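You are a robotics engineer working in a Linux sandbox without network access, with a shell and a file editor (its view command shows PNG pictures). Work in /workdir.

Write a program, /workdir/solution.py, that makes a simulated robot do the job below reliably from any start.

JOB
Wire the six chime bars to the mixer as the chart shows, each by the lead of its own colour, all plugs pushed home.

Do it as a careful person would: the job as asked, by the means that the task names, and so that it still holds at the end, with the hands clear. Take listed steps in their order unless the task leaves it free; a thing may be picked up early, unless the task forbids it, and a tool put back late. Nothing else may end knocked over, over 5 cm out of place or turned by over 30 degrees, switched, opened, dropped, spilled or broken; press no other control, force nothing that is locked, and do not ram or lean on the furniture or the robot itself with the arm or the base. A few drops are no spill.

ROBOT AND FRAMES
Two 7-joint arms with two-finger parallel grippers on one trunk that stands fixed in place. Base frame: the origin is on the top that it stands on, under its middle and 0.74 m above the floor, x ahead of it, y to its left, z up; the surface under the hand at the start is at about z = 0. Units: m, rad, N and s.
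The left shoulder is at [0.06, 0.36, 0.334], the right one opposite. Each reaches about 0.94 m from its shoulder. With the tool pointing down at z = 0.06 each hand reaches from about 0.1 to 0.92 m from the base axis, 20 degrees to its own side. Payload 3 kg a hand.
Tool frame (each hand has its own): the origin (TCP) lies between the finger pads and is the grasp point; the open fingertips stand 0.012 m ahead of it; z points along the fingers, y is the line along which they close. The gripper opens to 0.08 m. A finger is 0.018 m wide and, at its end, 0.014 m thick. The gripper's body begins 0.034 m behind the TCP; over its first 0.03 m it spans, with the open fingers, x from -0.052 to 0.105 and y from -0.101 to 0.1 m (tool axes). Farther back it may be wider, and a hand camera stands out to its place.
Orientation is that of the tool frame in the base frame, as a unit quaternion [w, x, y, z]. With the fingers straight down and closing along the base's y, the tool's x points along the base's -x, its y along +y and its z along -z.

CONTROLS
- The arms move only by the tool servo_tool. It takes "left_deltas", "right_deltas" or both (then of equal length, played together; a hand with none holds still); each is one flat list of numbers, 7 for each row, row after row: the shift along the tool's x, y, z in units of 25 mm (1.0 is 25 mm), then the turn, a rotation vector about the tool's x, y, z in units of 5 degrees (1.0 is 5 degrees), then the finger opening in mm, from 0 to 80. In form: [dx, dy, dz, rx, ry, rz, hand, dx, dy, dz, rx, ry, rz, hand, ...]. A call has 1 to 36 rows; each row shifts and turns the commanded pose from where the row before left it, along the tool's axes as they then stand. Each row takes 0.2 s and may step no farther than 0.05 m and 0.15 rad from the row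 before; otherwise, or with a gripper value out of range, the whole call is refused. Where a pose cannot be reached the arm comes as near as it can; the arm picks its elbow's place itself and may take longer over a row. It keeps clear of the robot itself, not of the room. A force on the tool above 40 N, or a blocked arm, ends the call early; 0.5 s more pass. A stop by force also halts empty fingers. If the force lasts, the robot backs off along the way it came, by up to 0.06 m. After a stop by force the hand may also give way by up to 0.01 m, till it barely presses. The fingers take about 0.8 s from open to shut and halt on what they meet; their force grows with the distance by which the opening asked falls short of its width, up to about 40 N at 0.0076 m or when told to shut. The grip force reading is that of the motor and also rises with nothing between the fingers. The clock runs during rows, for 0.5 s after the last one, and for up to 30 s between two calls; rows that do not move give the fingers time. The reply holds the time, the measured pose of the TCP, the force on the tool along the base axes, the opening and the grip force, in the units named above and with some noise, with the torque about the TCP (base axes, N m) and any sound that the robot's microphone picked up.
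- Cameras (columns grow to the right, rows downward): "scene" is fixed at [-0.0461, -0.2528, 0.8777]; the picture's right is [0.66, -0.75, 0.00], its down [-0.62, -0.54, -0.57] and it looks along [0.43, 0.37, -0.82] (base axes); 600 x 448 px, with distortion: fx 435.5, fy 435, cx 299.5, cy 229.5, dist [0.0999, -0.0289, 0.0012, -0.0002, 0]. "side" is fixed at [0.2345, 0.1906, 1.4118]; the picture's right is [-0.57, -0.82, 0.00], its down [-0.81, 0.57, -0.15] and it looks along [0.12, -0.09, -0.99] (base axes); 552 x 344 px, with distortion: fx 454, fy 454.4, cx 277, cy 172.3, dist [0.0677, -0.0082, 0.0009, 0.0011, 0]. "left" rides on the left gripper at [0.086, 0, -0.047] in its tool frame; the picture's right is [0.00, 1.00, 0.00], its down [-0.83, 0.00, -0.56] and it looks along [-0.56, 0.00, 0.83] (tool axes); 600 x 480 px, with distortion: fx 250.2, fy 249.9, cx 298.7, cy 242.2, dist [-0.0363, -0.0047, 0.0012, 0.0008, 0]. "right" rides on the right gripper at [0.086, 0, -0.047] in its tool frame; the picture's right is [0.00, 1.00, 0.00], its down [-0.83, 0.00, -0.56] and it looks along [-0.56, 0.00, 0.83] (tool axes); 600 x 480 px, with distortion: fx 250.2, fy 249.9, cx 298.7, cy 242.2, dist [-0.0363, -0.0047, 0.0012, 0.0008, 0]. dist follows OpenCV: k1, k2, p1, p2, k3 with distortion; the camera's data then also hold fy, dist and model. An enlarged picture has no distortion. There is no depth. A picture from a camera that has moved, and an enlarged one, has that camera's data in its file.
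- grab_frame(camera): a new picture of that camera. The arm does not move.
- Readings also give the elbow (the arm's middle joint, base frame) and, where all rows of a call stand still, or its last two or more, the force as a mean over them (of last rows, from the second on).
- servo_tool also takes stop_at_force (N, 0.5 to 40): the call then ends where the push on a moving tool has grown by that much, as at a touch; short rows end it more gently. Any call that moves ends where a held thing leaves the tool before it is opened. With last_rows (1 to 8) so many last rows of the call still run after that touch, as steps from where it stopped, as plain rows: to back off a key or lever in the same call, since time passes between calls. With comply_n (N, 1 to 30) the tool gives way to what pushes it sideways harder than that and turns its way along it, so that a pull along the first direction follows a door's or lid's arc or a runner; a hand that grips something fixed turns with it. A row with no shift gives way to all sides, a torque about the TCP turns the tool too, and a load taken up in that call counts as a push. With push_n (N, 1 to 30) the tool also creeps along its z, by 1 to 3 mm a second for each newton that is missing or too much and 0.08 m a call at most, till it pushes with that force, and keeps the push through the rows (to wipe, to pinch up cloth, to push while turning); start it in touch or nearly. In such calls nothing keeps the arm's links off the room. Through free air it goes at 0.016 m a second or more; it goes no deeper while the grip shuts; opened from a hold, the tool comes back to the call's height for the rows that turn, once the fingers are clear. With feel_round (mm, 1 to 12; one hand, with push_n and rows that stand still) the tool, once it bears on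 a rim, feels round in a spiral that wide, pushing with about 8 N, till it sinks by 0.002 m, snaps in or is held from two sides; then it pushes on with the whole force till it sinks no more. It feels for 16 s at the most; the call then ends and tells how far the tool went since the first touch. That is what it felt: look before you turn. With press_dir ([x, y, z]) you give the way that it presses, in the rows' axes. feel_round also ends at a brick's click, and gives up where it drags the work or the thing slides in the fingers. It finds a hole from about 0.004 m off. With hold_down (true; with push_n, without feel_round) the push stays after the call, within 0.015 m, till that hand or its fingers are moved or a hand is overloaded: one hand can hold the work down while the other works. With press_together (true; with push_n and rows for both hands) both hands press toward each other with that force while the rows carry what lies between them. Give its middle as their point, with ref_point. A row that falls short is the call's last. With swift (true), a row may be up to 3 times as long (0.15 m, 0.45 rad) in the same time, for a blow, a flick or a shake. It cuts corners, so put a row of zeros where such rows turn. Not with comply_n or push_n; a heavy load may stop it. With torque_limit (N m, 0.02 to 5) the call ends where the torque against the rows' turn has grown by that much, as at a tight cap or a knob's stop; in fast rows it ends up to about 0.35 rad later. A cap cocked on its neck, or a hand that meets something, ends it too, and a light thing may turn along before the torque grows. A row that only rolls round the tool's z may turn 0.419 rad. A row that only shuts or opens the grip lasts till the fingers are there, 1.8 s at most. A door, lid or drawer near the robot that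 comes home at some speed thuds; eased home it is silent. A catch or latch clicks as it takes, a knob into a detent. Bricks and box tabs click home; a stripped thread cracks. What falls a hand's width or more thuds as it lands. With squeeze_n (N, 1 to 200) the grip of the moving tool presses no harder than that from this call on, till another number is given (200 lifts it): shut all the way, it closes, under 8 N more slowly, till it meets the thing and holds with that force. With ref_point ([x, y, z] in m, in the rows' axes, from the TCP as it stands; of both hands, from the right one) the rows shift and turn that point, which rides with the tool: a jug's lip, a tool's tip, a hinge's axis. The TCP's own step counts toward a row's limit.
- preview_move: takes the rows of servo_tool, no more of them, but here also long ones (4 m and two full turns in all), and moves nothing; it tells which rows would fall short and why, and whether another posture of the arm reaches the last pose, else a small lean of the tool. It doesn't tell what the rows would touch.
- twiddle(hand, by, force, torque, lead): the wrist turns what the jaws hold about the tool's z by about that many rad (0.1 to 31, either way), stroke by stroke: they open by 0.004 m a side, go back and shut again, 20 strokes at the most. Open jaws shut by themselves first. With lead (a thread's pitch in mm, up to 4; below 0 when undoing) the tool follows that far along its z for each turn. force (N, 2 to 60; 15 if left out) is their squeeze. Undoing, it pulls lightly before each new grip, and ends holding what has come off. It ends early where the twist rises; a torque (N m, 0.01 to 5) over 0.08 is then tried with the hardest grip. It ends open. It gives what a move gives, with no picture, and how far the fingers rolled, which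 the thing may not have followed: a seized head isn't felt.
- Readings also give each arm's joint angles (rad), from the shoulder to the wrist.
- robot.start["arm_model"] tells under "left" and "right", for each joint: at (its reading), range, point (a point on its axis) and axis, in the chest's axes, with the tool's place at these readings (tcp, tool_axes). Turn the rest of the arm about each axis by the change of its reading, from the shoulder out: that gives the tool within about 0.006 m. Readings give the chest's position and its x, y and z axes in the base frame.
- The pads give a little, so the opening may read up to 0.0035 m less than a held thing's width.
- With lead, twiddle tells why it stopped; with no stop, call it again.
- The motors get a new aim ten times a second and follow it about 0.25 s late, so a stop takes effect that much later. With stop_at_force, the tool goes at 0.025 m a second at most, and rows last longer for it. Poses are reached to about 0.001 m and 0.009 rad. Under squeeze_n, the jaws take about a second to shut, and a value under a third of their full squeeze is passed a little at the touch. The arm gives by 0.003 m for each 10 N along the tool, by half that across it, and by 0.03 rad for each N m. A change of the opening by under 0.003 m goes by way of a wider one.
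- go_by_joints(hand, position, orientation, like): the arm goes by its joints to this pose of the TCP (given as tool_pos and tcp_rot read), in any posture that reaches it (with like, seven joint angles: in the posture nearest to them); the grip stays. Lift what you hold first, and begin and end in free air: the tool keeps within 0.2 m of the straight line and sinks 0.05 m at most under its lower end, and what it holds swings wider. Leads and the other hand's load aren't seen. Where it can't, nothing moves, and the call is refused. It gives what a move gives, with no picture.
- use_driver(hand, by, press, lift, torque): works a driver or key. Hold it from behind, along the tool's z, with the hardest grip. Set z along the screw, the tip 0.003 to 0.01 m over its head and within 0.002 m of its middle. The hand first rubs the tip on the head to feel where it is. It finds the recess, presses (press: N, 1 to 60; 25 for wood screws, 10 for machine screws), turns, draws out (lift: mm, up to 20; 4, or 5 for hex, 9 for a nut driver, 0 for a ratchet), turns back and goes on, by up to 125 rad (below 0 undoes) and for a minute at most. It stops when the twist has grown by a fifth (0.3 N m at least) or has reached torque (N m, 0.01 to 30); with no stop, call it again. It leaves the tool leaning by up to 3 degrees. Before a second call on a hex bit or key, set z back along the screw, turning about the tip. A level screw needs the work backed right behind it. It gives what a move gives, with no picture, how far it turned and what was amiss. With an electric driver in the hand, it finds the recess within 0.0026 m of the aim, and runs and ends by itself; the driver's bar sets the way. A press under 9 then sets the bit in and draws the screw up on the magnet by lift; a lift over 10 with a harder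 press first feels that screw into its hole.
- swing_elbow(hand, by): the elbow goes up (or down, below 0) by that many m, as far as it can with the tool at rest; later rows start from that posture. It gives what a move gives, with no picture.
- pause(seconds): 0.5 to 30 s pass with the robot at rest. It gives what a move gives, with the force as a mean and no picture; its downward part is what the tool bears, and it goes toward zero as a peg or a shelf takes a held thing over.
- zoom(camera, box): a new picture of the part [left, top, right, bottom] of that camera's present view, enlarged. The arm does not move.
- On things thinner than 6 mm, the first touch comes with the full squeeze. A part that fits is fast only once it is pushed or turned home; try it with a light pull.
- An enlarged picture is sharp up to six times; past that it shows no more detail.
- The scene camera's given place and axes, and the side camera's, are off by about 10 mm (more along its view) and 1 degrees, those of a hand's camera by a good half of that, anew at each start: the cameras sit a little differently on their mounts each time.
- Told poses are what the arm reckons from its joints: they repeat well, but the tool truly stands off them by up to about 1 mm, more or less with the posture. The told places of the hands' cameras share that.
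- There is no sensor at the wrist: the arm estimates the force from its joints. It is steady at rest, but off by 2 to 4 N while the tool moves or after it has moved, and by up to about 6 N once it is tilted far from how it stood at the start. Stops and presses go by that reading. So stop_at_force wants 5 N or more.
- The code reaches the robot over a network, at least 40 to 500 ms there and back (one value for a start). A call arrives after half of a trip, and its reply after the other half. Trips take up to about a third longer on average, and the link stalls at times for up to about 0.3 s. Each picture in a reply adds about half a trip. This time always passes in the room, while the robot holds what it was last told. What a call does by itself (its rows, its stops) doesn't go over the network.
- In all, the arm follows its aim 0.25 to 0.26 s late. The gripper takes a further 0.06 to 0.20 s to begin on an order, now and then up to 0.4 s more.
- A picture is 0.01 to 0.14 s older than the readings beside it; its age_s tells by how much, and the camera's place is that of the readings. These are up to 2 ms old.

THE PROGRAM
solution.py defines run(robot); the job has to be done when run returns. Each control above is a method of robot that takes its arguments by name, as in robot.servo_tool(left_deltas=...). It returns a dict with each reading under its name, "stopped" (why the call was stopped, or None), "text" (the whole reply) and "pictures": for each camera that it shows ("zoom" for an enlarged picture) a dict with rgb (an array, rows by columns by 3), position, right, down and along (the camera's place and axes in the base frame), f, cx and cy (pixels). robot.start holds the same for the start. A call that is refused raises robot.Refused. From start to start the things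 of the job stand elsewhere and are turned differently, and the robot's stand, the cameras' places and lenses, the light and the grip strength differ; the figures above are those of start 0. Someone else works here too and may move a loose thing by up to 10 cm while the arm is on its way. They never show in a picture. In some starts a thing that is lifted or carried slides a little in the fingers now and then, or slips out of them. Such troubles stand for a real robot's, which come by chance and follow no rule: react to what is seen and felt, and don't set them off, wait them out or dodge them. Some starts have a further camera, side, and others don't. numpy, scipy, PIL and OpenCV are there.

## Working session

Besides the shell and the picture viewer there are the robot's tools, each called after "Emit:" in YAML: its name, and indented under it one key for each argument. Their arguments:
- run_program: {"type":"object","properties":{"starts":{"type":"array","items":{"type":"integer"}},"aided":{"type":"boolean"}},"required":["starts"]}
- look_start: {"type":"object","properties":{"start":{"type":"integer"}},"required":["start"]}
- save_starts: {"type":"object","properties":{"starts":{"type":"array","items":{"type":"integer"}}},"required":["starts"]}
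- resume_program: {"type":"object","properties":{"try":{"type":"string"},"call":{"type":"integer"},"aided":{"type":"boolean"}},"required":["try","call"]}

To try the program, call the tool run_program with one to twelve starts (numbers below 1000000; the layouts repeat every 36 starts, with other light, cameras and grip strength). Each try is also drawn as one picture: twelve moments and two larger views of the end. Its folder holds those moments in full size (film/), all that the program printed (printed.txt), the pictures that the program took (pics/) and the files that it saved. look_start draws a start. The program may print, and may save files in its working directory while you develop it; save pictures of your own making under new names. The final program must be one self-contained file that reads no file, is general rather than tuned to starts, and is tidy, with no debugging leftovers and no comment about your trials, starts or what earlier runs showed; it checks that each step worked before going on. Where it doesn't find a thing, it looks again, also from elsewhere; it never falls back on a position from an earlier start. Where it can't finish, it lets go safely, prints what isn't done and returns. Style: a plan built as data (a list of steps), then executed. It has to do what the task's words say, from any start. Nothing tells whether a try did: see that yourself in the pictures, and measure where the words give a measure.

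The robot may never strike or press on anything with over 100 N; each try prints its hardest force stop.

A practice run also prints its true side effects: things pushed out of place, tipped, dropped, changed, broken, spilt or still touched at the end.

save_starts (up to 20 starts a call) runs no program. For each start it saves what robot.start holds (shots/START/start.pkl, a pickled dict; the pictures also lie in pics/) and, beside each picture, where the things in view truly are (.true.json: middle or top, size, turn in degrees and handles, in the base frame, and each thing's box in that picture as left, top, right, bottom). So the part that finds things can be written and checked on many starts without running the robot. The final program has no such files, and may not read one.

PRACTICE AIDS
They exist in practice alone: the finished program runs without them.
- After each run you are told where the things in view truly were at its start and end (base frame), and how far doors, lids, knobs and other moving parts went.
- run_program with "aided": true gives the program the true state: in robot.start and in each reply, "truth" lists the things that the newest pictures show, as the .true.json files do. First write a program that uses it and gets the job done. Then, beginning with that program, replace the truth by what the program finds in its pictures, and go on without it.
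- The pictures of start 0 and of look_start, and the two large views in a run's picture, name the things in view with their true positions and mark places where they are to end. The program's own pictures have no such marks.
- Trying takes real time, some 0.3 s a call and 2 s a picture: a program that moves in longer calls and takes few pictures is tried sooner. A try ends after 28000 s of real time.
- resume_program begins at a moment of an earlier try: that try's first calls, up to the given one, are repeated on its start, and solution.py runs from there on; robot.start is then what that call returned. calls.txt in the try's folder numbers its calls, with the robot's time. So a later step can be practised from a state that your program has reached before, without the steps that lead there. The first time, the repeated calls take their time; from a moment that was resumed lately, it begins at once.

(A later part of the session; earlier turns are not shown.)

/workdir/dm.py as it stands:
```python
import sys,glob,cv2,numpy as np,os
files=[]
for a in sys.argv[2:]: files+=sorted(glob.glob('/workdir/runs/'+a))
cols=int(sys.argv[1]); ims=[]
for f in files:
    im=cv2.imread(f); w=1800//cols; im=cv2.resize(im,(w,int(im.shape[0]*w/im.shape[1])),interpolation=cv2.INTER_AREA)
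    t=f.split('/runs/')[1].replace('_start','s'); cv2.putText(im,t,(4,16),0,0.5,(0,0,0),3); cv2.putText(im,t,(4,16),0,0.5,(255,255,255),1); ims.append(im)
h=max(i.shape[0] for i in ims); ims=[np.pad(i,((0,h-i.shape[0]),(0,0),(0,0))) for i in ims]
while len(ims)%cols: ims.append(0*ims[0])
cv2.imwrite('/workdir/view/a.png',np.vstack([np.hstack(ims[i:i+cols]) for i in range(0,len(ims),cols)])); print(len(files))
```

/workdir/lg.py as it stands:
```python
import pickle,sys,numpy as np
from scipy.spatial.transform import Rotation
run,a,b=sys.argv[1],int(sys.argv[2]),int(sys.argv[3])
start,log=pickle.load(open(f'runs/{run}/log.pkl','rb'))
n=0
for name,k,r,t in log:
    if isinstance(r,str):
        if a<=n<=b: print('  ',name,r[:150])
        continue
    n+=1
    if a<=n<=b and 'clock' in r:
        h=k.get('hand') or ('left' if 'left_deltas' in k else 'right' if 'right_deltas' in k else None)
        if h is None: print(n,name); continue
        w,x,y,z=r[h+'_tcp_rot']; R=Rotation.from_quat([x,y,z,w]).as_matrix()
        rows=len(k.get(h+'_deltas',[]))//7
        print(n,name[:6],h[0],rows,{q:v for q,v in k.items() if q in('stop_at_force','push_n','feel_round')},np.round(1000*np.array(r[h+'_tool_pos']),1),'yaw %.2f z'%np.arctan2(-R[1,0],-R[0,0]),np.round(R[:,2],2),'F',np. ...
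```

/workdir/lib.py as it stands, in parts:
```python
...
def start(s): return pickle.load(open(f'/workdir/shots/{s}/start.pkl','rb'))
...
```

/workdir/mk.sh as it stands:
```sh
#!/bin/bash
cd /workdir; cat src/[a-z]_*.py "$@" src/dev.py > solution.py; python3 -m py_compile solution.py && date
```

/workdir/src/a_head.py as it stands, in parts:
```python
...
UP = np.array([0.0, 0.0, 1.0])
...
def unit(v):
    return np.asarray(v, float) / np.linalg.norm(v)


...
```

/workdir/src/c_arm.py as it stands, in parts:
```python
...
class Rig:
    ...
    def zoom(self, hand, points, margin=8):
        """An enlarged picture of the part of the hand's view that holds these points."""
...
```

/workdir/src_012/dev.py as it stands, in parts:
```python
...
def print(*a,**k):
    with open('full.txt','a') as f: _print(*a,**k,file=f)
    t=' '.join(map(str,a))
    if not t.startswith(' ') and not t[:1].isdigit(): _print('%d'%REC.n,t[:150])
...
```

```bash
cd /workdir && ./py lg.py 013_start37 314 340; echo; ./py lg.py 013_start37 366 385; echo; ./py lg.py 013_start49 406 423; echo;  ./py lg.py 013_start56 424 441
```

```text
315 servo_ l 1 {} [420.2 369.9 139.7] yaw -0.00 z [ 0.  0. -1.] F [-0. -0. -1.] T [ 0.1 -0.1 -0.1] w 0.0205 
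316 go_by_ l 0 {} [276.  137.7 140.2] yaw -1.18 z [-0.    0.01 -1.  ] F [1. 2. 1.] T [-0.   0.2 -0.1] w 0.0205 
317 servo_ l 1 {} [267.1 146.9 140.3] yaw -1.17 z [-0.  0. -1.] F [ 2. -0.  0.] T [ 0.   0.2 -0.1] w 0.0205 
318 servo_ l 2 {} [266.9 146.8 140.3] yaw -1.17 z [ 0.  0. -1.] F [2. 0. 1.] T [ 0.   0.2 -0.1] w 0.0134 
320 servo_ l 6 {} [266.7 146.9  37. ] yaw -1.17 z [ 0.  0. -1.] F [-0. -0. -0.] T [ 0.1 -0.  -0. ] w 0.0134 
321 servo_ l 11 {'stop_at_force': 8} [266.5 147.6  12.3] yaw -1.17 z [-0.  0. -1.] F [-1.  0.  1.] T [ 0.2 -0.2 -0. ] w 0.0138 stopped in row 11 (left hand): the force
322 servo_ l 1 {} [266.9 146.7  13.2] yaw -1.18 z [ 0.  0. -1.] F [-0. -0. -1.] T [ 0.2 -0.1 -0. ] w 0.0134 
323 servo_ l 3 {} [266.9 146.7  13.1] yaw -1.17 z [ 0.  0. -1.] F [ 0. -0. -1.] T [ 0.2 -0.1 -0. ] w 0.0029 
324 servo_ l 22 {'stop_at_force': 12} [268.7  35.   31.8] yaw -1.16 z [-0. -0. -1.] F [3. 6. 1.] T [ 0.1 -0.2 -0. ] w 0.0029 stopped in row 15 (left hand): the force
325 servo_ l 3 {'stop_at_force': 8} [268.1  35.6  21.4] yaw -1.17 z [ 0.  0. -1.] F [5. 7. 3.] T [ 0.  -0.2  0.1] w 0.0029 
326 servo_ l 2 {} [269.5  37.1  21. ] yaw -1.16 z [ 0.    0.01 -1.  ] F [1. 1. 2.] T [ 0.  -0.1  0. ] w 0.0141 
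327 servo_ l 3 {} [267.8  40.8 133.6] yaw -1.16 z [-0.01  0.   -1.  ] F [ 14.  18. -18.] T [0.3 0.3 0.2] w 0.0163 
328 servo_ l 1 {} [268.2  41.8 138.4] yaw -1.15 z [-0.02  0.01 -1.  ] F [ 15.  22. -21.] T [0.2 0.2 0.3] w 0.0166 
329 go_by_ l 0 {} [275.7  44.  150.3] yaw -1.00 z [-0.05  0.03 -1.  ] F [ 2.  7. -6.] T [ 0.  -0.1  0. ] w 0.0234 stopped (left hand): the force on the to
330 servo_ l 10 {} [279.5  52.5 182.2] yaw -0.80 z [-0.1   0.07 -0.99] F [-1.  2. -0.] T [ 0.  -0.1 -0.1] w 0.0173 stopped in row 3 (left hand): the force 
331 servo_ l 2 {} [279.8  52.6 181.6] yaw -0.80 z [-0.09  0.06 -0.99] F [-1.  2.  0.] T [ 0.   0.  -0.1] w 0.0214 
332 servo_ l 3 {} [279.7  52.6 181.6] yaw -0.80 z [-0.09  0.06 -0.99] F [-0.  1.  0.] T [ 0.   0.  -0.1] w 0.0214 
333 go_by_ l 0 {} [291.5  51.1 358.8] yaw 0.00 z [-0.31  0.   -0.95] F [-2. -1. -0.] T [ 0.3 -0.3 -0.1] w 0.0214 
334 pause
337 go_by_ l 0 {} [387.4 369.9 140.1] yaw -0.00 z [-0. -0. -1.] F [-0. -1. -0.] T [ 0.2 -0.  -0. ] w 0.0214 
338 servo_ l 3 {} [387.5 370.  110.1] yaw -0.00 z [-0.  0. -1.] F [-0. -1.  0.] T [ 0.1 -0.  -0.1] w 0.0214 
340 servo_ l 4 {} [408.5 370.4 145.3] yaw -0.00 z [-0.  0. -1.] F [-1.  1.  0.] T [ 0.1 -0.2 -0. ] w 0.0214 

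367 servo_ l 1 {} [420.5 370.6 140.3] yaw -0.00 z [-0. -0. -1.] F [ 0. -0. -2.] T [ 0.1 -0.  -0.1] w 0.0211 
368 go_by_ l 0 {} [230.8  77.3 139.8] yaw 0.77 z [ 0.  0. -1.] F [0. 2. 1.] T [-0.1  0.  -0.1] w 0.0211 
369 servo_ l 2 {} [231.   77.4 139.8] yaw 0.77 z [ 0.  0. -1.] F [-0.  2.  1.] T [-0.1 -0.  -0.1] w 0.0141 
371 servo_ l 6 {} [230.6  77.8  37.1] yaw 0.77 z [ 0.  0. -1.] F [-1.  1.  0.] T [ 0.  -0.1 -0. ] w 0.0141 
372 servo_ l 11 {'stop_at_force': 8} [231.5  77.6  12.4] yaw 0.77 z [ 0.  0. -1.] F [-1. -1.  2.] T [ 0.2 -0.2 -0.1] w 0.0141 stopped in row 11 (left hand): the force
373 servo_ l 1 {} [230.4  78.   13.3] yaw 0.77 z [ 0.  0. -1.] F [ 0. -1.  0.] T [ 0.2 -0.  -0. ] w 0.0141 
374 servo_ l 3 {} [230.5  78.1  13.3] yaw 0.77 z [ 0.  0. -1.] F [ 0. -1.  1.] T [ 0.2 -0.1 -0.1] w 0.0026 
375 servo_ l 11 {'stop_at_force': 12} [231.1 -11.8  31.3] yaw 0.77 z [-0.   -0.01 -1.  ] F [-1.  3. -1.] T [-0.1 -0.2 -0.1] w 0.0026 
376 servo_ l 3 {'stop_at_force': 8} [231.2 -11.6  21.4] yaw 0.77 z [-0.   -0.01 -1.  ] F [-1.  1. -1.] T [ 0.  -0.1 -0.1] w 0.0026 
377 servo_ l 2 {} [231.2 -11.5  21.4] yaw 0.77 z [-0.   -0.01 -1.  ] F [-1.  1. -1.] T [ 0.1 -0.1 -0.1] w 0.0144 
378 servo_ l 3 {} [230.9  -9.3 139.1] yaw 0.77 z [-0. -0. -1.] F [ 1.  2. -4.] T [ 0.2 -0.1  0. ] w 0.0144 
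379 go_by_ l 0 {} [289.1  32.4 245.2] yaw 0.35 z [-0.22  0.08 -0.97] F [  6.   9. -20.] T [0.7 0.  0.1] w 0.0166 stopped (left hand): the force on the to
380 servo_ l 4 {} [290.   48.7 367.9] yaw -0.01 z [-0.3  -0.03 -0.95] F [-1. -0.  1.] T [ 0.1 -0.2 -0.1] w 0.0134 
381 go_by_ l 0 {} [291.4  50.3 358.7] yaw -0.00 z [-0.31 -0.   -0.95] F [-0.  1.  0.] T [ 0.  -0.1  0. ] w 0.0134 
382 pause
385 go_by_ l 0 {} [387.5 370.8 140. ] yaw -0.00 z [-0. -0. -1.] F [-1.  2.  1.] T [-0.2 -0.2 -0.1] w 0.0134 

407 go_by_ r 0 {} [ 251. -115.  140.] yaw 0.56 z [-0.  0. -1.] F [1. 0. 1.] T [0.1 0.2 0.1] w 0.0209 
408 servo_ r 1 {} [ 233.3 -137.2  140.4] yaw 0.56 z [ 0.  0. -1.] F [ 1. -1. -1.] T [0.1 0.1 0.1] w 0.0209 
409 servo_ r 2 {} [ 233.3 -137.3  140.2] yaw 0.56 z [ 0.  0. -1.] F [ 0. -1. -0.] T [0.1 0.1 0.1] w 0.0142 
411 servo_ r 6 {} [ 233.  -135.8   37.2] yaw 0.56 z [ 0.  0. -1.] F [-0. -0.  0.] T [-0.   0.1  0.2] w 0.0142 
412 servo_ r 11 {'stop_at_force': 8} [ 232.9 -135.9   12.1] yaw 0.56 z [ 0.  0. -1.] F [-1.  1. -0.] T [-0.1  0.   0.1] w 0.0142 stopped in row 11 (right hand): the forc
413 servo_ r 1 {} [ 232.8 -136.    13.3] yaw 0.56 z [ 0.  0. -1.] F [-1.  1. -1.] T [-0.2 -0.1  0.1] w 0.0142 
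414 servo_ r 3 {} [ 232.8 -136.1   13.1] yaw 0.56 z [ 0.  0. -1.] F [-2.  0. -1.] T [-0.1 -0.1  0. ] w 0.0034 
415 servo_ r 20 {'stop_at_force': 12} [322.7  20.   30.7] yaw 0.56 z [-0. -0. -1.] F [-2. -6. -1.] T [ 0.4 -0.2  0. ] w 0.0036 
416 servo_ r 3 {'stop_at_force': 8} [323.   19.5  21.4] yaw 0.55 z [ 0.  0. -1.] F [-0. -5.  1.] T [ 0.3 -0.1  0.1] w 0.0034 
417 servo_ r 2 {} [322.5  19.7  21.5] yaw 0.55 z [ 0.  0. -1.] F [ 2. -4.  0.] T [ 0.3 -0.   0. ] w 0.0139 
418 servo_ r 3 {} [323.8  16.4 134.6] yaw 0.55 z [ 0.   -0.01 -1.  ] F [ 10.  -8. -19.] T [-0.  -0.2 -0.1] w 0.006 
419 go_by_ r 0 {} [326.2  16.7 137.7] yaw 0.54 z [ 0.04 -0.02 -1.  ] F [ 10.  -5. -19.] T [-0.4 -0.5 -0. ] w 0.0122 stopped (right hand): the force on the t
420 servo_ r 8 {} [292.3  -0.7 364.9] yaw 0.01 z [-0.32  0.02 -0.95] F [-3. -1. -0.] T [ 0.1 -0.2 -0.1] w 0.0142 
421 pause

425 go_by_ r 0 {} [ 258.  -121.2  140.2] yaw 0.77 z [-0.  0. -1.] F [-1.  0.  0.] T [-0.3  0.1  0. ] w 0.0206 
426 servo_ r 1 {} [ 233.5 -151.1  139.7] yaw 0.77 z [-0.  0. -1.] F [ 0. -0.  0.] T [-0.2  0.1 -0.1] w 0.0206 
427 servo_ r 2 {} [ 233.7 -150.9  140.1] yaw 0.77 z [ 0.  0. -1.] F [-0. -1. -0.] T [-0.1  0.1  0. ] w 0.0136 
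429 servo_ r 6 {} [ 234.4 -150.7   37.2] yaw 0.77 z [ 0.  0. -1.] F [-1. -0.  0.] T [-0.2 -0.1  0. ] w 0.0136 
430 servo_ r 11 {'stop_at_force': 8} [ 234.2 -151.4   12.4] yaw 0.77 z [ 0.  0. -1.] F [ 0. -0.  2.] T [-0.1  0.1 -0. ] w 0.0136 stopped in row 11 (right hand): the forc
431 servo_ r 1 {} [ 234.3 -151.5   12.9] yaw 0.78 z [ 0.  0. -1.] F [ 1. -0.  1.] T [-0.1  0.3 -0. ] w 0.0136 
432 servo_ r 3 {} [ 234.3 -151.5   12.9] yaw 0.78 z [ 0.  0. -1.] F [ 0. -0.  1.] T [-0.1  0.3 -0. ] w 0.0032 
433 servo_ r 20 {'stop_at_force': 12} [319.5  -4.4  31.3] yaw 0.78 z [-0. -0. -1.] F [-1. -3. -0.] T [-0.1 -0.  -0.2] w 0.0032 
434 servo_ r 3 {'stop_at_force': 8} [320.1  -4.3  21.7] yaw 0.78 z [ 0. -0. -1.] F [ 1. -2.  4.] T [-0.1 -0.  -0.1] w 0.0032 
435 servo_ r 2 {} [319.8  -4.3  21.7] yaw 0.78 z [ 0.  0. -1.] F [-0. -1.  1.] T [-0.   0.1 -0.1] w 0.0139 
436 servo_ r 3 {} [319.2  -5.8 137.5] yaw 0.77 z [-0. -0. -1.] F [ 1. -6. -4.] T [ 0.1  0.4 -0.1] w 0.0149 
437 go_by_ r 0 {} [304.7 -12.8 165.7] yaw 1.01 z [ 0.04 -0.05 -1.  ] F [ 1. -4. -3.] T [-0.3  0.2  0.1] w 0.0198 stopped (right hand): the force on the t
438 servo_ r 22 {} [186.  -49.8 360.7] yaw -3.13 z [ 0.31  0.01 -0.95] F [ 0.  0. -0.] T [-0.2  0.2 -0. ] w 0.0142 
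439 pause
```

```bash
cd /workdir && ls runs/013_start37/pics | awk 'NR%2==0' | sed -n 120,190p | tr '\n' ' '; ls runs/013_start37/map*; cat runs/013_start37/calls.txt | sed -n 320,335p | cut -c1-200
```

```text
502_zoom.png 503_zoom.png 513_zoom.png 514_zoom.png 525_zoom.png 526_zoom.png 529_zoom.png 539_zoom.png 540_zoom.png 544_zoom.png 554_zoom.png 555_zoom.png 558_zoom.png 569_zoom.png 570_zoom.png 575_zoom.png 577_zoom.png 585_zoom.png 587_zoom.png 592_zoom.png 596_zoom.png 597_zoom.png 601_zoom.png 603_zoom.png 610_zoom.png 612_zoom.png 617_zoom.png 621_zoom.png 622_zoom.png 627_zoom.png 629_zoom.png 636_zoom.png 638_zoom.png 643_zoom.png 647_zoom.png 648_zoom.png 651_zoom.png 663_zoom.png 664_zoom.png 667_zoom.png 669_zoom.png 676_zoom.png 678_zoom.png 683_zoom.png 688_zoom.png 689_zoom.png 693_zoom.png 695_zoom.png 702_zoom.png 704_zoom.png 709_zoom.png 713_zoom.png 715_zoom.png 717_zoom.png 720_zoom.png 722_zoom.png 724_zoom.png 726_zoom.png 728_zoom.png 730_zoom.png 732_zoom.png 734_zoom.png 736_zoom.png runs/013_start37/map038.png
runs/013_start37/map048.png
runs/013_start37/map058.png
runs/013_start37/map069.png
runs/013_start37/map079.png
runs/013_start37/map089.png
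runs/013_start37/map101.png
runs/013_start37/map113.png
runs/013_start37/map125.png
runs/013_start37/map143.png
runs/013_start37/map167.png
runs/013_start37/map192.png
runs/013_start37/map217.png
runs/013_start37/map232.png
runs/013_start37/map249.png
runs/013_start37/map282.png
runs/013_start37/map314.png
runs/013_start37/map343.png
runs/013_start37/map366.png
runs/013_start37/map391.png
runs/013_start37/map416.png
runs/013_start37/map440.png
runs/013_start37/map450.png
runs/013_start37/map460.png
runs/013_start37/map472.png
runs/013_start37/map486.png
runs/013_start37/map500.png
runs/013_start37/map515.png
runs/013_start37/map541.png
runs/013_start37/map565.png
runs/013_start37/map590.png
runs/013_start37/map605.png
runs/013_start37/map629.png
320 587.2 s servo_tool
321 590.2 s servo_tool
322 591.2 s servo_tool
323 592.8 s servo_tool
324 599.3 s servo_tool
325 600.6 s servo_tool
326 602.9 s servo_tool
327 604.3 s servo_tool
328 605.3 s servo_tool
329 606.6 s go_by_joints
330 607.9 s servo_tool
331 609.1 s servo_tool
332 610.5 s servo_tool
333 612.6 s go_by_joints
334 613.9 s pause
335 614.1 s zoom
```

```bash
cd /workdir && python3 dm.py 2 '013_start37/map314.png' '013_start37/map343.png' '013_start37/map366.png' '013_start37/map391.png' '013_start49/map406.png' '013_start49/map423.png' '013_start56/map424.png' '013_start56/map441.png'
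```

```text
8
```

View /workdir/view/a.png

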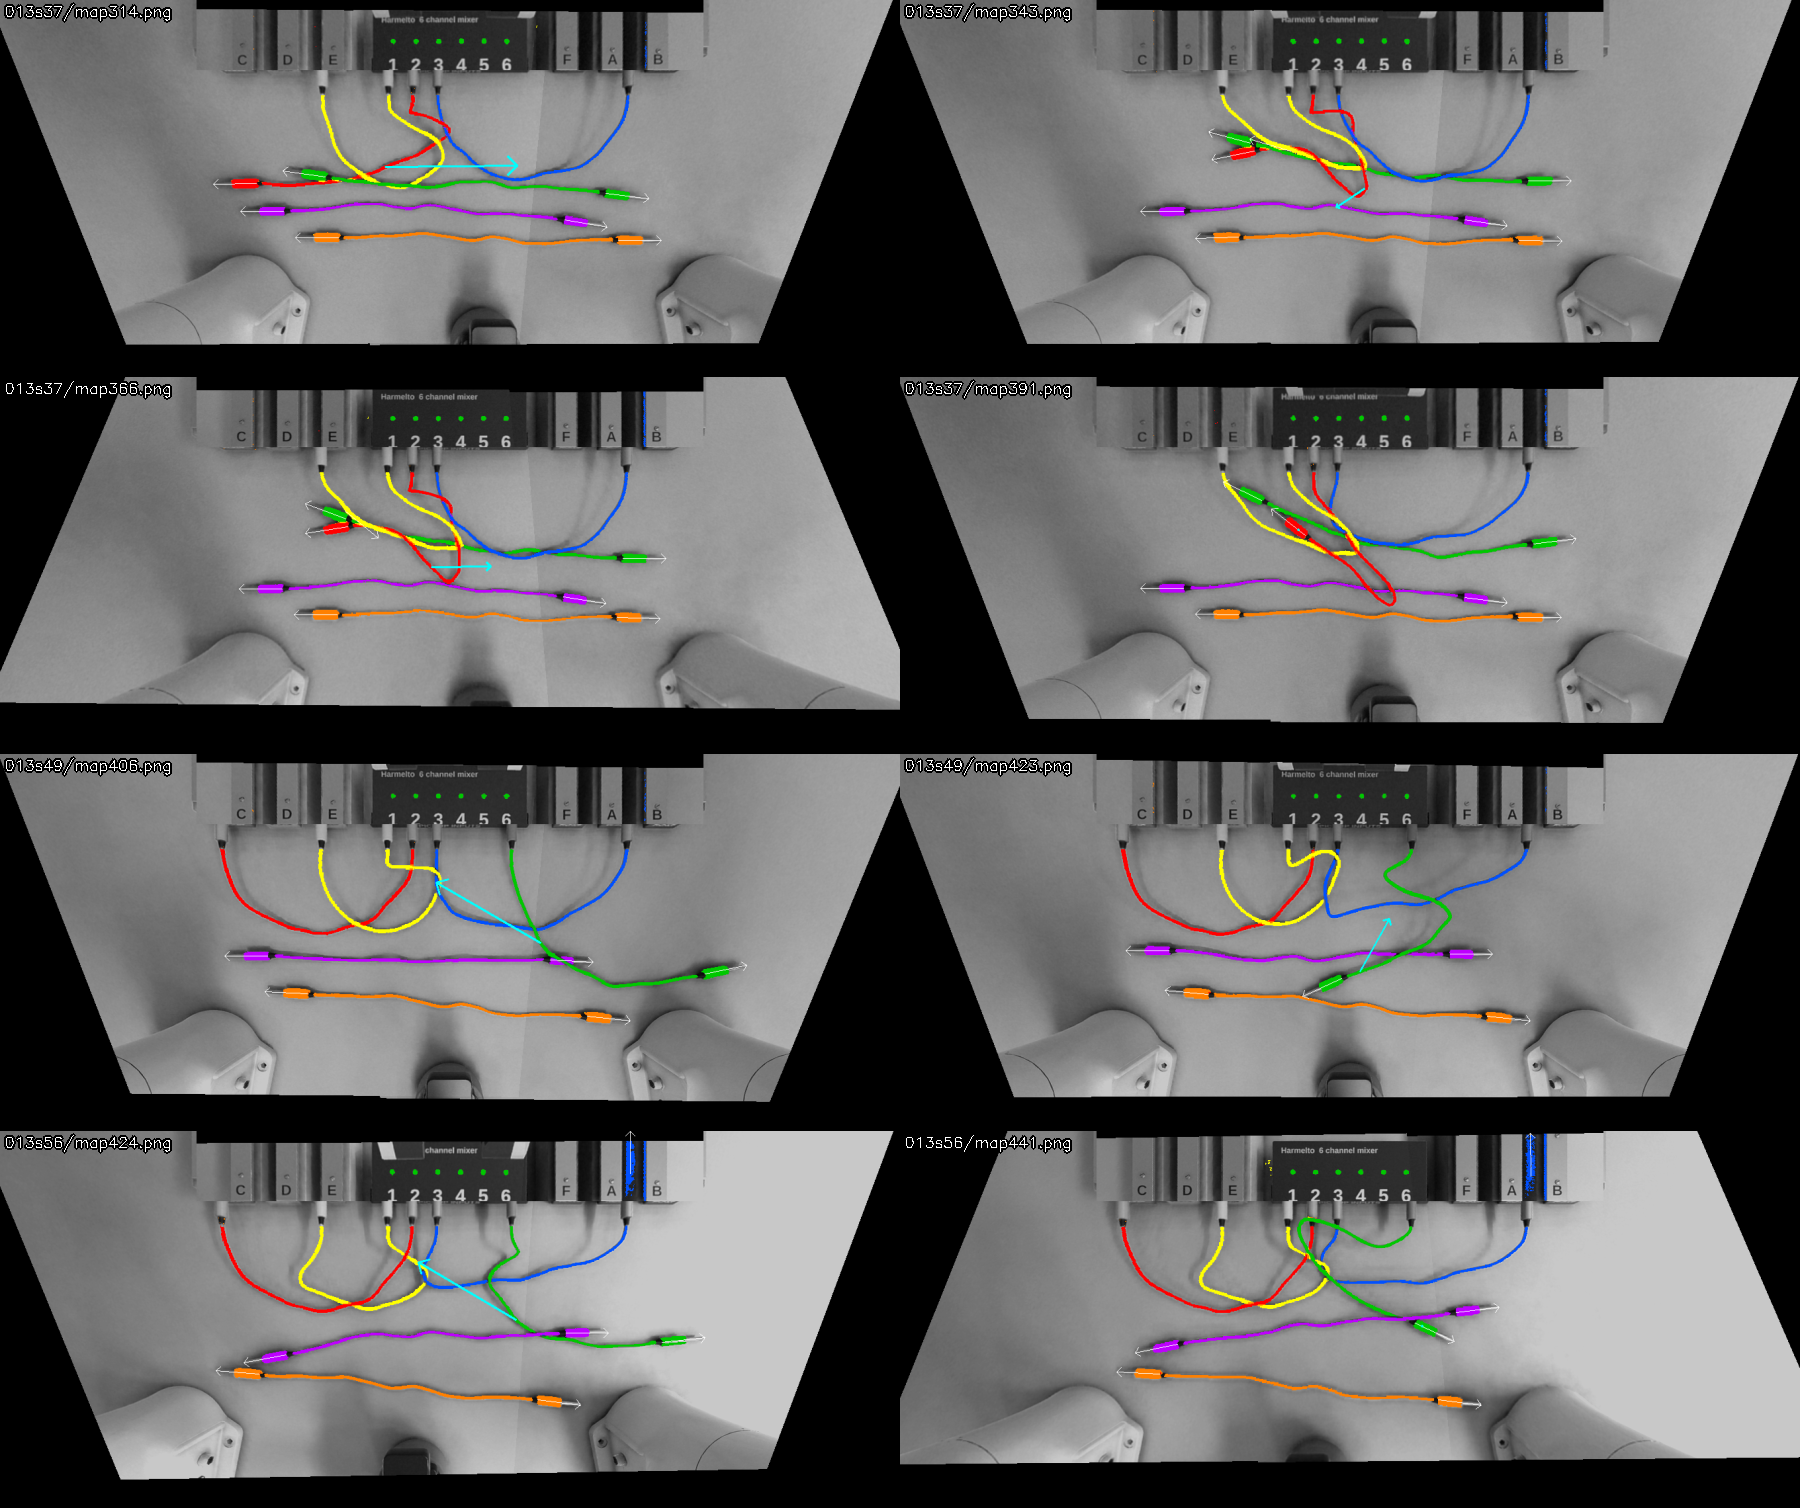

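```bash
cd /workdir && ls exp && tail -n 40 exp/$(ls -t exp | head -1)
```

```text
base.py
e1.py
e2.py
e3.py
e4.py
e5.py
e6.py
e7.py
e8.py
x0.npy
x1.npy
VERB=False
def run(robot):
    global VERBOSE; VERBOSE=False
    rig=Rig(robot)
    for h in HANDS:
        at,ax=rig.pose(h); rig.move(h,(np.r_[at[:2],0.42],ax))
    ch=rig.chain['right']
    q=np.array([0.0,-0.6,0,1.3,0,1.0,0]); at,ax,_,_=ch.forward(q)
    x,y,z,w=Rotation.from_matrix(ax).as_quat()
    r=robot.go_by_joints(hand='right',position=at.tolist(),orientation=[float(k) for k in (w,x,y,z)],like=q.tolist()); print(r['clock'],r['right_joint angles'])
    def prev(way):
        rows=rig.rows('left',way,0.12,0.5)
        r=robot.preview_move(left_deltas=[float(v) for row in rows for v in row])
        return r['text']
    first=True
    for yaw,ys,start in ((-1.57,(-0.1,-0.15,-0.2,-0.25,-0.3,-0.35,-0.4,-0.45,-0.5),(0.35,-0.1,0.25)),(1.57,(0.05,0.1,0.15,0.2,0.25,0.3,0.35,0.4,0.45,0.5,0.55),(0.38,0.2,0.25))):
        print(rig.swing_to('left',np.array(start),attitude(yaw)),ys)
        for x in (0.12,0.15,0.18,0.21,0.24,0.27,0.3,0.33,0.36):
            line=''
            for y in ys:
                t=prev([(np.array([x,y,0.1]),attitude(yaw)),(np.array([x,y,0.014]),attitude(yaw))])
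                if first: print(t); first=False
                c='O' if 'other arm' in t else 'S' if 'itself' in t or 'trunk' in t or 'body' in t else 'x' if 'short' in t and 'by' in t else '.'
                mine=all(rig.chain['left'].solve(np.array([x,y,z]),attitude(yaw)) is not None for z in (0.1,0.06,0.014))
                line+=' '+c+('k' if not mine else '.')+('c' if not clear_of_robot(rig,'left',(np.array([x,y,0.014]),attitude(yaw))) else '.')
                open('prev.txt','a').write('%s %s %s\n'%(x,y,t.replace('\n',' | ')))
            print(x,line)
```

```bash
cd /workdir && cat > exp/e9.py <<'EOF'

def run(robot):
    h='right'
    def mv(rows,**k):
        r=robot.servo_tool(**{h+'_deltas':[float(v) for row in rows for v in row]},**k)
        print('mv',np.round(1000*np.array(r[h+'_tool_pos']),1),np.round(r[h+'_wrist_force'],1),r[h+'_grip_width'],r['stopped']); return r
    def shot():
        robot.zoom(camera=h,box=[150,240,450,480])
    shot()
    mv([[0]*6+[14]]*2); shot()
    mv([[0,0,-1,0,0,0,14]]*1); shot()
    mv([[0,0,-1,0,0,0,14]]*1); shot()
    mv([[0,0,-1.3,0,0,0,14]]*2); shot()
    robot.grab_frame(camera='scene')
    mv([[0]*6+[50]]*2); shot()
    robot.grab_frame(camera='scene')
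EOF
./mk.sh exp/e9.py
```

```text
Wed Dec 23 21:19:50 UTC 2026
```

Emit:
resume_program:
  try: "013_start56"
  call: 434

```text
start 56: the program ran to its end; ended at 848 s after 13 calls; force stops 0; side effects: pickup lead green is still touched; picture: runs/014_start56/film.png
truly, at the start (base frame, m): red pickup lead middle [0.268, -0.038, 0.003]; red jack plug middle [0.268, 0.2, 0.007], turned 177.0 degrees; red jack plug middle [0.268, -0.276, 0.007], turned 173.0 degrees; orange pickup lead middle [0.13, 0.026, 0.003]; orange jack plug middle [0.152, 0.263, 0.007], turned 160.0 degrees; orange jack plug middle [0.108, -0.211, 0.007], turned 0.0 degrees; yellow pickup lead middle [0.373, -0.143, 0.003]; yellow jack plug middle [0.36, 0.094, 0.007], turned 10.0 degrees; yellow jack plug middle [0.362, -0.381, 0.007], turned 176.0 degrees; green pickup lead middle [0.221, -0.155, 0.004]; green jack plug middle [0.185, -0.389, 0.007], turned 175.0 degrees; green jack plug middle [0.315, 0.058, 0.007], turned -55.0 degrees; blue pickup lead middle [0.397, 0.053, 0.003]; blue jack plug middle [0.401, -0.185, 0.007], turned 13.0 degrees; blue jack plug middle [0.393, 0.291, 0.007], turned 172.0 degrees; purple pickup lead middle [0.218, -0.014, 0.005]
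truly, at the end (base frame, m): red pickup lead middle [0.291, 0.139, 0.018]; red jack plug middle [0.403, 0.27, 0.036], turned 83.0 degrees; red jack plug middle [0.403, 0.003, 0.036], turned -89.0 degrees; orange pickup lead middle [0.13, 0.026, 0.003]; orange jack plug middle [0.152, 0.263, 0.007], turned 163.0 degrees; orange jack plug middle [0.108, -0.211, 0.007], turned 0.0 degrees; yellow pickup lead middle [0.299, 0.072, 0.016]; yellow jack plug middle [0.403, 0.13, 0.036], turned 87.0 degrees; yellow jack plug middle [0.403, 0.037, 0.036], turned -90.0 degrees; green pickup lead middle [0.313, -0.075, 0.068]; green jack plug middle [0.22, -0.189, 0.007], turned -29.0 degrees; green jack plug middle [0.403, -0.137, 0.036], turned -100.0 degrees; blue pickup lead middle [0.312, -0.14, 0.016]; blue jack plug middle [0.403, -0.3, 0.036], turned 91.0 degrees; blue jack plug middle [0.403, -0.032, 0.036], turned -92.0 degrees; purple pickup lead middle [0.225, -0.006, 0.007]
2 mv [319.9  -4.   21.6] [ 0.3 -0.6  1.3] 0.0139 None
4 mv [318.5  -3.9  44.9] [-1.4 -1.2 -1.9] 0.0141 None
6 mv [319.7  -4.8  70.4] [ 0.5 -2.5 -1.3] 0.0143 None
8 mv [320.  -6. 135.] [-0.1 -5.  -4.7] 0.0147 None
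11 mv [320.   -6.7 133.6] [ 0.  -1.  -0.5] 0.0505 None
13 real time 29, in calls 29
```

```bash
cd /workdir && ls runs/014_start56/pics/*.png | tail -9; python3 dm.py 3 '014_start56/pics/4[3-9]*.png' || python3 dm.py 3 '014_start56/pics/*.png'
```

```text
runs/014_start56/pics/488_zoom.png
runs/014_start56/pics/490_zoom.png
runs/014_start56/pics/492_zoom.png
runs/014_start56/pics/494_zoom.png
runs/014_start56/pics/496_zoom.png
runs/014_start56/pics/497_scene.png
runs/014_start56/pics/499_zoom.png
runs/014_start56/pics/500_scene.png
7
```

```bash
cd /workdir && python3 dm.py 3 '014_start56/pics/48[8-9]*.png' '014_start56/pics/49*.png' '014_start56/pics/5*.png'
```

```text
8
```

View /workdir/view/a.png

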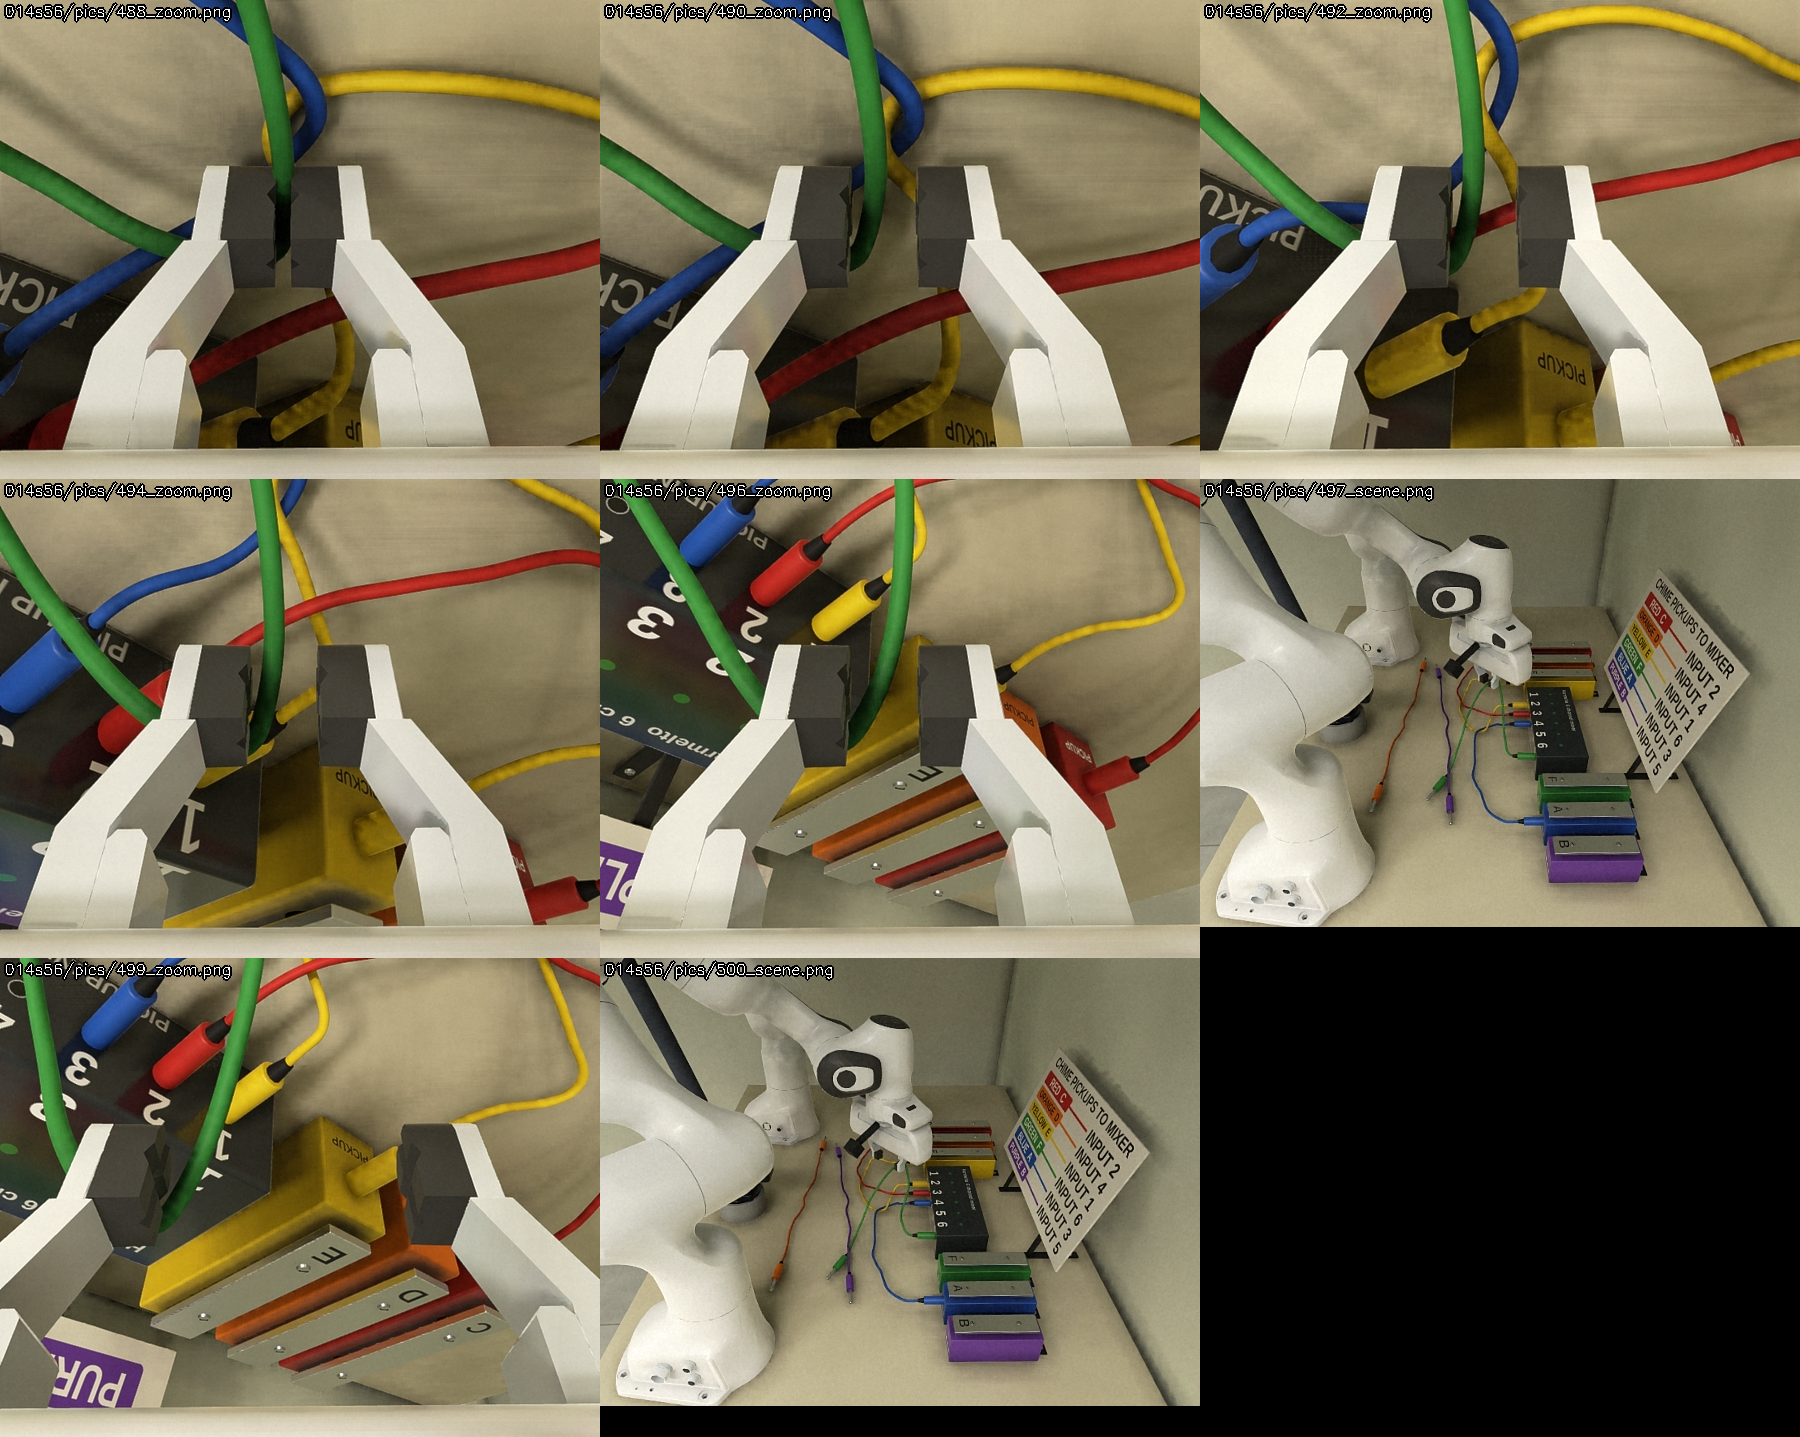

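```bash
cd /workdir && cat > exp/e9.py <<'EOF'

def run(robot):
    h='right' if robot.start['right_tool_pos'][2]<0.05 else 'left'
    w,x,y,z=robot.start[h+'_tcp_rot']; R=Rotation.from_quat([x,y,z,w]).as_matrix()
    way={56:(86,147),49:(90,156),37:(0,-200)}[56 if abs(robot.start[h+'_tool_pos'][1]+0.0043)<0.004 and h=='right' else 49 if h=='right' else 37]
    way=unit([*way,0])
    def mv(d,n=1,o=14,rest=0,**k):
        rows=[[*(R.T@np.array(d)/n/0.025),0,0,0,o]]*n+[[0]*6+[o]]*rest
        r=robot.servo_tool(**{h+'_deltas':[float(v) for row in rows for v in row]},**k)
        print('mv',np.round(1000*np.array(r[h+'_tool_pos']),1),np.round(r[h+'_wrist_force'],1),r[h+'_grip_width'],r['stopped']); return r
    def shot():
        robot.zoom(camera=h,box=[150,240,450,480])
    mv([0,0,0],rest=1); shot()
    mv(-0.02*way,4); shot()
    mv(-0.015*way+0.03*UP,3); shot()
    mv(0.09*UP,3); shot()
    robot.grab_frame(camera='scene')
EOF
./mk.sh exp/e9.py
```

```text
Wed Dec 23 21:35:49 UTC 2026
```

Emit:
resume_program:
  try: "013_start56"
  call: 434

```text
start 56: the program ran to its end; ended at 846 s after 9 calls; force stops 0; side effects: none; picture: runs/015_start56/film.png
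truly, at the start (base frame, m): red pickup lead middle [0.268, -0.038, 0.003]; red jack plug middle [0.268, 0.2, 0.007], turned 177.0 degrees; red jack plug middle [0.268, -0.276, 0.007], turned 173.0 degrees; orange pickup lead middle [0.13, 0.026, 0.003]; orange jack plug middle [0.152, 0.263, 0.007], turned 160.0 degrees; orange jack plug middle [0.108, -0.211, 0.007], turned 0.0 degrees; yellow pickup lead middle [0.373, -0.143, 0.003]; yellow jack plug middle [0.36, 0.094, 0.007], turned 10.0 degrees; yellow jack plug middle [0.362, -0.381, 0.007], turned 176.0 degrees; green pickup lead middle [0.221, -0.155, 0.004]; green jack plug middle [0.185, -0.389, 0.007], turned 175.0 degrees; green jack plug middle [0.315, 0.058, 0.007], turned -55.0 degrees; blue pickup lead middle [0.397, 0.053, 0.003]; blue jack plug middle [0.401, -0.185, 0.007], turned 13.0 degrees; blue jack plug middle [0.393, 0.291, 0.007], turned 172.0 degrees; purple pickup lead middle [0.218, -0.014, 0.005]
truly, at the end (base frame, m): red pickup lead middle [0.291, 0.14, 0.018]; red jack plug middle [0.403, 0.27, 0.036], turned 83.0 degrees; red jack plug middle [0.403, 0.003, 0.036], turned -89.0 degrees; orange pickup lead middle [0.13, 0.026, 0.003]; orange jack plug middle [0.152, 0.263, 0.007], turned 163.0 degrees; orange jack plug middle [0.108, -0.211, 0.007], turned 0.0 degrees; yellow pickup lead middle [0.298, 0.073, 0.016]; yellow jack plug middle [0.403, 0.13, 0.036], turned 87.0 degrees; yellow jack plug middle [0.403, 0.037, 0.036], turned -92.0 degrees; green pickup lead middle [0.289, -0.095, 0.012]; green jack plug middle [0.206, -0.234, 0.007], turned -11.0 degrees; green jack plug middle [0.403, -0.137, 0.036], turned -90.0 degrees; blue pickup lead middle [0.311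, -0.141, 0.015]; blue jack plug middle [0.403, -0.3, 0.036], turned 91.0 degrees; blue jack plug middle [0.403, -0.032, 0.036], turned -86.0 degrees; purple pickup lead middle [0.209, -0.013, 0.004]
1 mv [319.9  -4.   21.6] [-0.4 -0.8  0.9] 0.0139 None
3 mv [309.6 -21.   21.3] [1.1 0.6 0.2] 0.0143 None
5 mv [301.4 -34.6  50.8] [ 0.7 -0.8  0.3] 0.0142 None
7 mv [301.6 -34.  141.5] [-0.2 -0.6  0.4] 0.0142 None
9 real time 15, in calls 15
```

Emit:
resume_program:
  try: "013_start49"
  call: 416

```text
start 49: the program ran to its end; ended at 854 s after 9 calls; force stops 1, the hardest at 40 N; side effects: none; picture: runs/016_start49/film.png
truly, at the start (base frame, m): red pickup lead middle [0.354, -0.076, 0.004]; red jack plug middle [0.372, 0.161, 0.007], turned 178.0 degrees; red jack plug middle [0.345, -0.314, 0.007], turned -2.0 degrees; orange pickup lead middle [0.138, 0.003, 0.003]; orange jack plug middle [0.158, 0.24, 0.007], turned 161.0 degrees; orange jack plug middle [0.119, -0.234, 0.007], turned 0.0 degrees; yellow pickup lead middle [0.348, 0.114, 0.003]; yellow jack plug middle [0.303, 0.347, 0.007], turned -174.0 degrees; yellow jack plug middle [0.386, -0.12, 0.007], turned 180.0 degrees; green pickup lead middle [0.254, -0.034, 0.003]; green jack plug middle [0.268, -0.272, 0.007], turned 15.0 degrees; green jack plug middle [0.24, 0.203, 0.007], turned 9.0 degrees; blue pickup lead middle [0.394, -0.055, 0.003]; blue jack plug middle [0.392, -0.293, 0.007], turned 96.0 degrees; blue jack plug middle [0.396, 0.183, 0.007], turned 154.0 degrees; purple pickup lead middle [0.201, 0.061, 0.003]
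truly, at the end (base frame, m): red pickup lead middle [0.292, 0.19, 0.016]; red jack plug middle [0.403, 0.32, 0.036], turned 89.0 degrees; red jack plug middle [0.403, 0.052, 0.036], turned -96.0 degrees; orange pickup lead middle [0.138, 0.003, 0.003]; orange jack plug middle [0.158, 0.24, 0.007], turned 161.0 degrees; orange jack plug middle [0.119, -0.234, 0.007], turned 0.0 degrees; yellow pickup lead middle [0.31, 0.097, 0.023]; yellow jack plug middle [0.403, 0.18, 0.036], turned 90.0 degrees; yellow jack plug middle [0.403, 0.088, 0.036], turned 60.0 degrees; green pickup lead middle [0.269, -0.08, 0.013]; green jack plug middle [0.191, -0.259, 0.007], turned 173.0 degrees; green jack plug middle [0.403, -0.087, 0.036], turned 88.0 degrees; blue pickup lead middle [0.297, -0.104, 0.016]; blue jack plug middle [0.403, -0.25, 0.036], turned -96.0 degrees; blue jack plug middle [0.403, 0.018, 0.036], turned -88.0 degrees; purple pickup lead middle [0.201, 0.061, 0.003]
1 mv [322.3  19.3  24.7] [ 1.  -4.1  2.5] 0.013 None
3 mv [312.6   3.1  25.2] [0.  1.  0.4] 0.0134 None
5 mv [304.8  -9.8  54.7] [-0.5 -0.3 -0.2] 0.0137 None
7 mv [304.1 -10.3 144.4] [-0.2 -2.7 -2. ] 0.0137 None
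9 real time 18, in calls 18
```

Emit:
resume_program:
  try: "013_start37"
  call: 325

```text
start 37: the program ran to its end; ended at 609 s after 9 calls; force stops 0; side effects: none; picture: runs/017_start37/film.png
truly, at the start (base frame, m): red pickup lead middle [0.281, 0.153, 0.003]; red jack plug middle [0.231, 0.381, 0.007], turned 5.0 degrees; red jack plug middle [0.307, -0.077, 0.007], turned 171.0 degrees; orange pickup lead middle [0.157, 0.008, 0.003]; orange jack plug middle [0.159, 0.246, 0.007], turned 165.0 degrees; orange jack plug middle [0.155, -0.23, 0.007], turned 4.0 degrees; yellow pickup lead middle [0.357, -0.014, 0.003]; yellow jack plug middle [0.332, 0.22, 0.007], turned 178.0 degrees; yellow jack plug middle [0.371, -0.249, 0.007], turned -4.0 degrees; green pickup lead middle [0.262, 0.023, 0.004]; green jack plug middle [0.248, -0.215, 0.007], turned -180.0 degrees; green jack plug middle [0.308, 0.256, 0.007], turned -21.0 degrees; blue pickup lead middle [0.35, 0.075, 0.004]; blue jack plug middle [0.306, -0.158, 0.007], turned -5.0 degrees; blue jack plug middle [0.398, 0.308, 0.007], turned 172.0 degrees; purple pickup lead middle [0.203, 0.09, 0.003]
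truly, at the end (base frame, m): red pickup lead middle [0.299, 0.1, 0.016]; red jack plug middle [0.235, 0.271, 0.008], turned -166.0 degrees; red jack plug middle [0.403, 0.103, 0.036], turned -81.0 degrees; orange pickup lead middle [0.157, 0.008, 0.003]; orange jack plug middle [0.159, 0.246, 0.007], turned 165.0 degrees; orange jack plug middle [0.155, -0.23, 0.007], turned 4.0 degrees; yellow pickup lead middle [0.302, 0.126, 0.018]; yellow jack plug middle [0.403, 0.23, 0.036], turned 88.0 degrees; yellow jack plug middle [0.403, 0.137, 0.036], turned -91.0 degrees; green pickup lead middle [0.237, 0.026, 0.004]; green jack plug middle [0.222, -0.211, 0.007], turned 169.0 degrees; green jack plug middle [0.259, 0.263, 0.008], turned -49.0 degrees; blue pickup lead middle [0.291, -0.069, 0.02]; blue jack plug middle [0.403, -0.2, 0.036], turned -90.0 degrees; blue jack plug middle [0.403, 0.068, 0.036], turned -91.0 degrees; purple pickup lead middle [0.201, 0.09, 0.003]
1 mv [269.5  37.1  21.2] [0.6 0.7 1.5] 0.0141 None
3 mv [266.4  53.2  21.7] [ 0.8 -2.2 -0.4] 0.0141 None
5 mv [266.9  69.1  51.2] [-1.3  0.3 -1.4] 0.0141 None
7 mv [267.2  69.3 141.1] [ 1.3  0.  -1.2] 0.0141 None
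9 real time 13, in calls 13
```

```bash
cd /workdir && for r in 015_start56 016_start49 017_start37; do ls runs/$r/pics/*.png | tail -5 | sed 's/runs\///'; done > /tmp/l.txt; python3 dm.py 5 $(cat /tmp/l.txt)
```

```text
15
```

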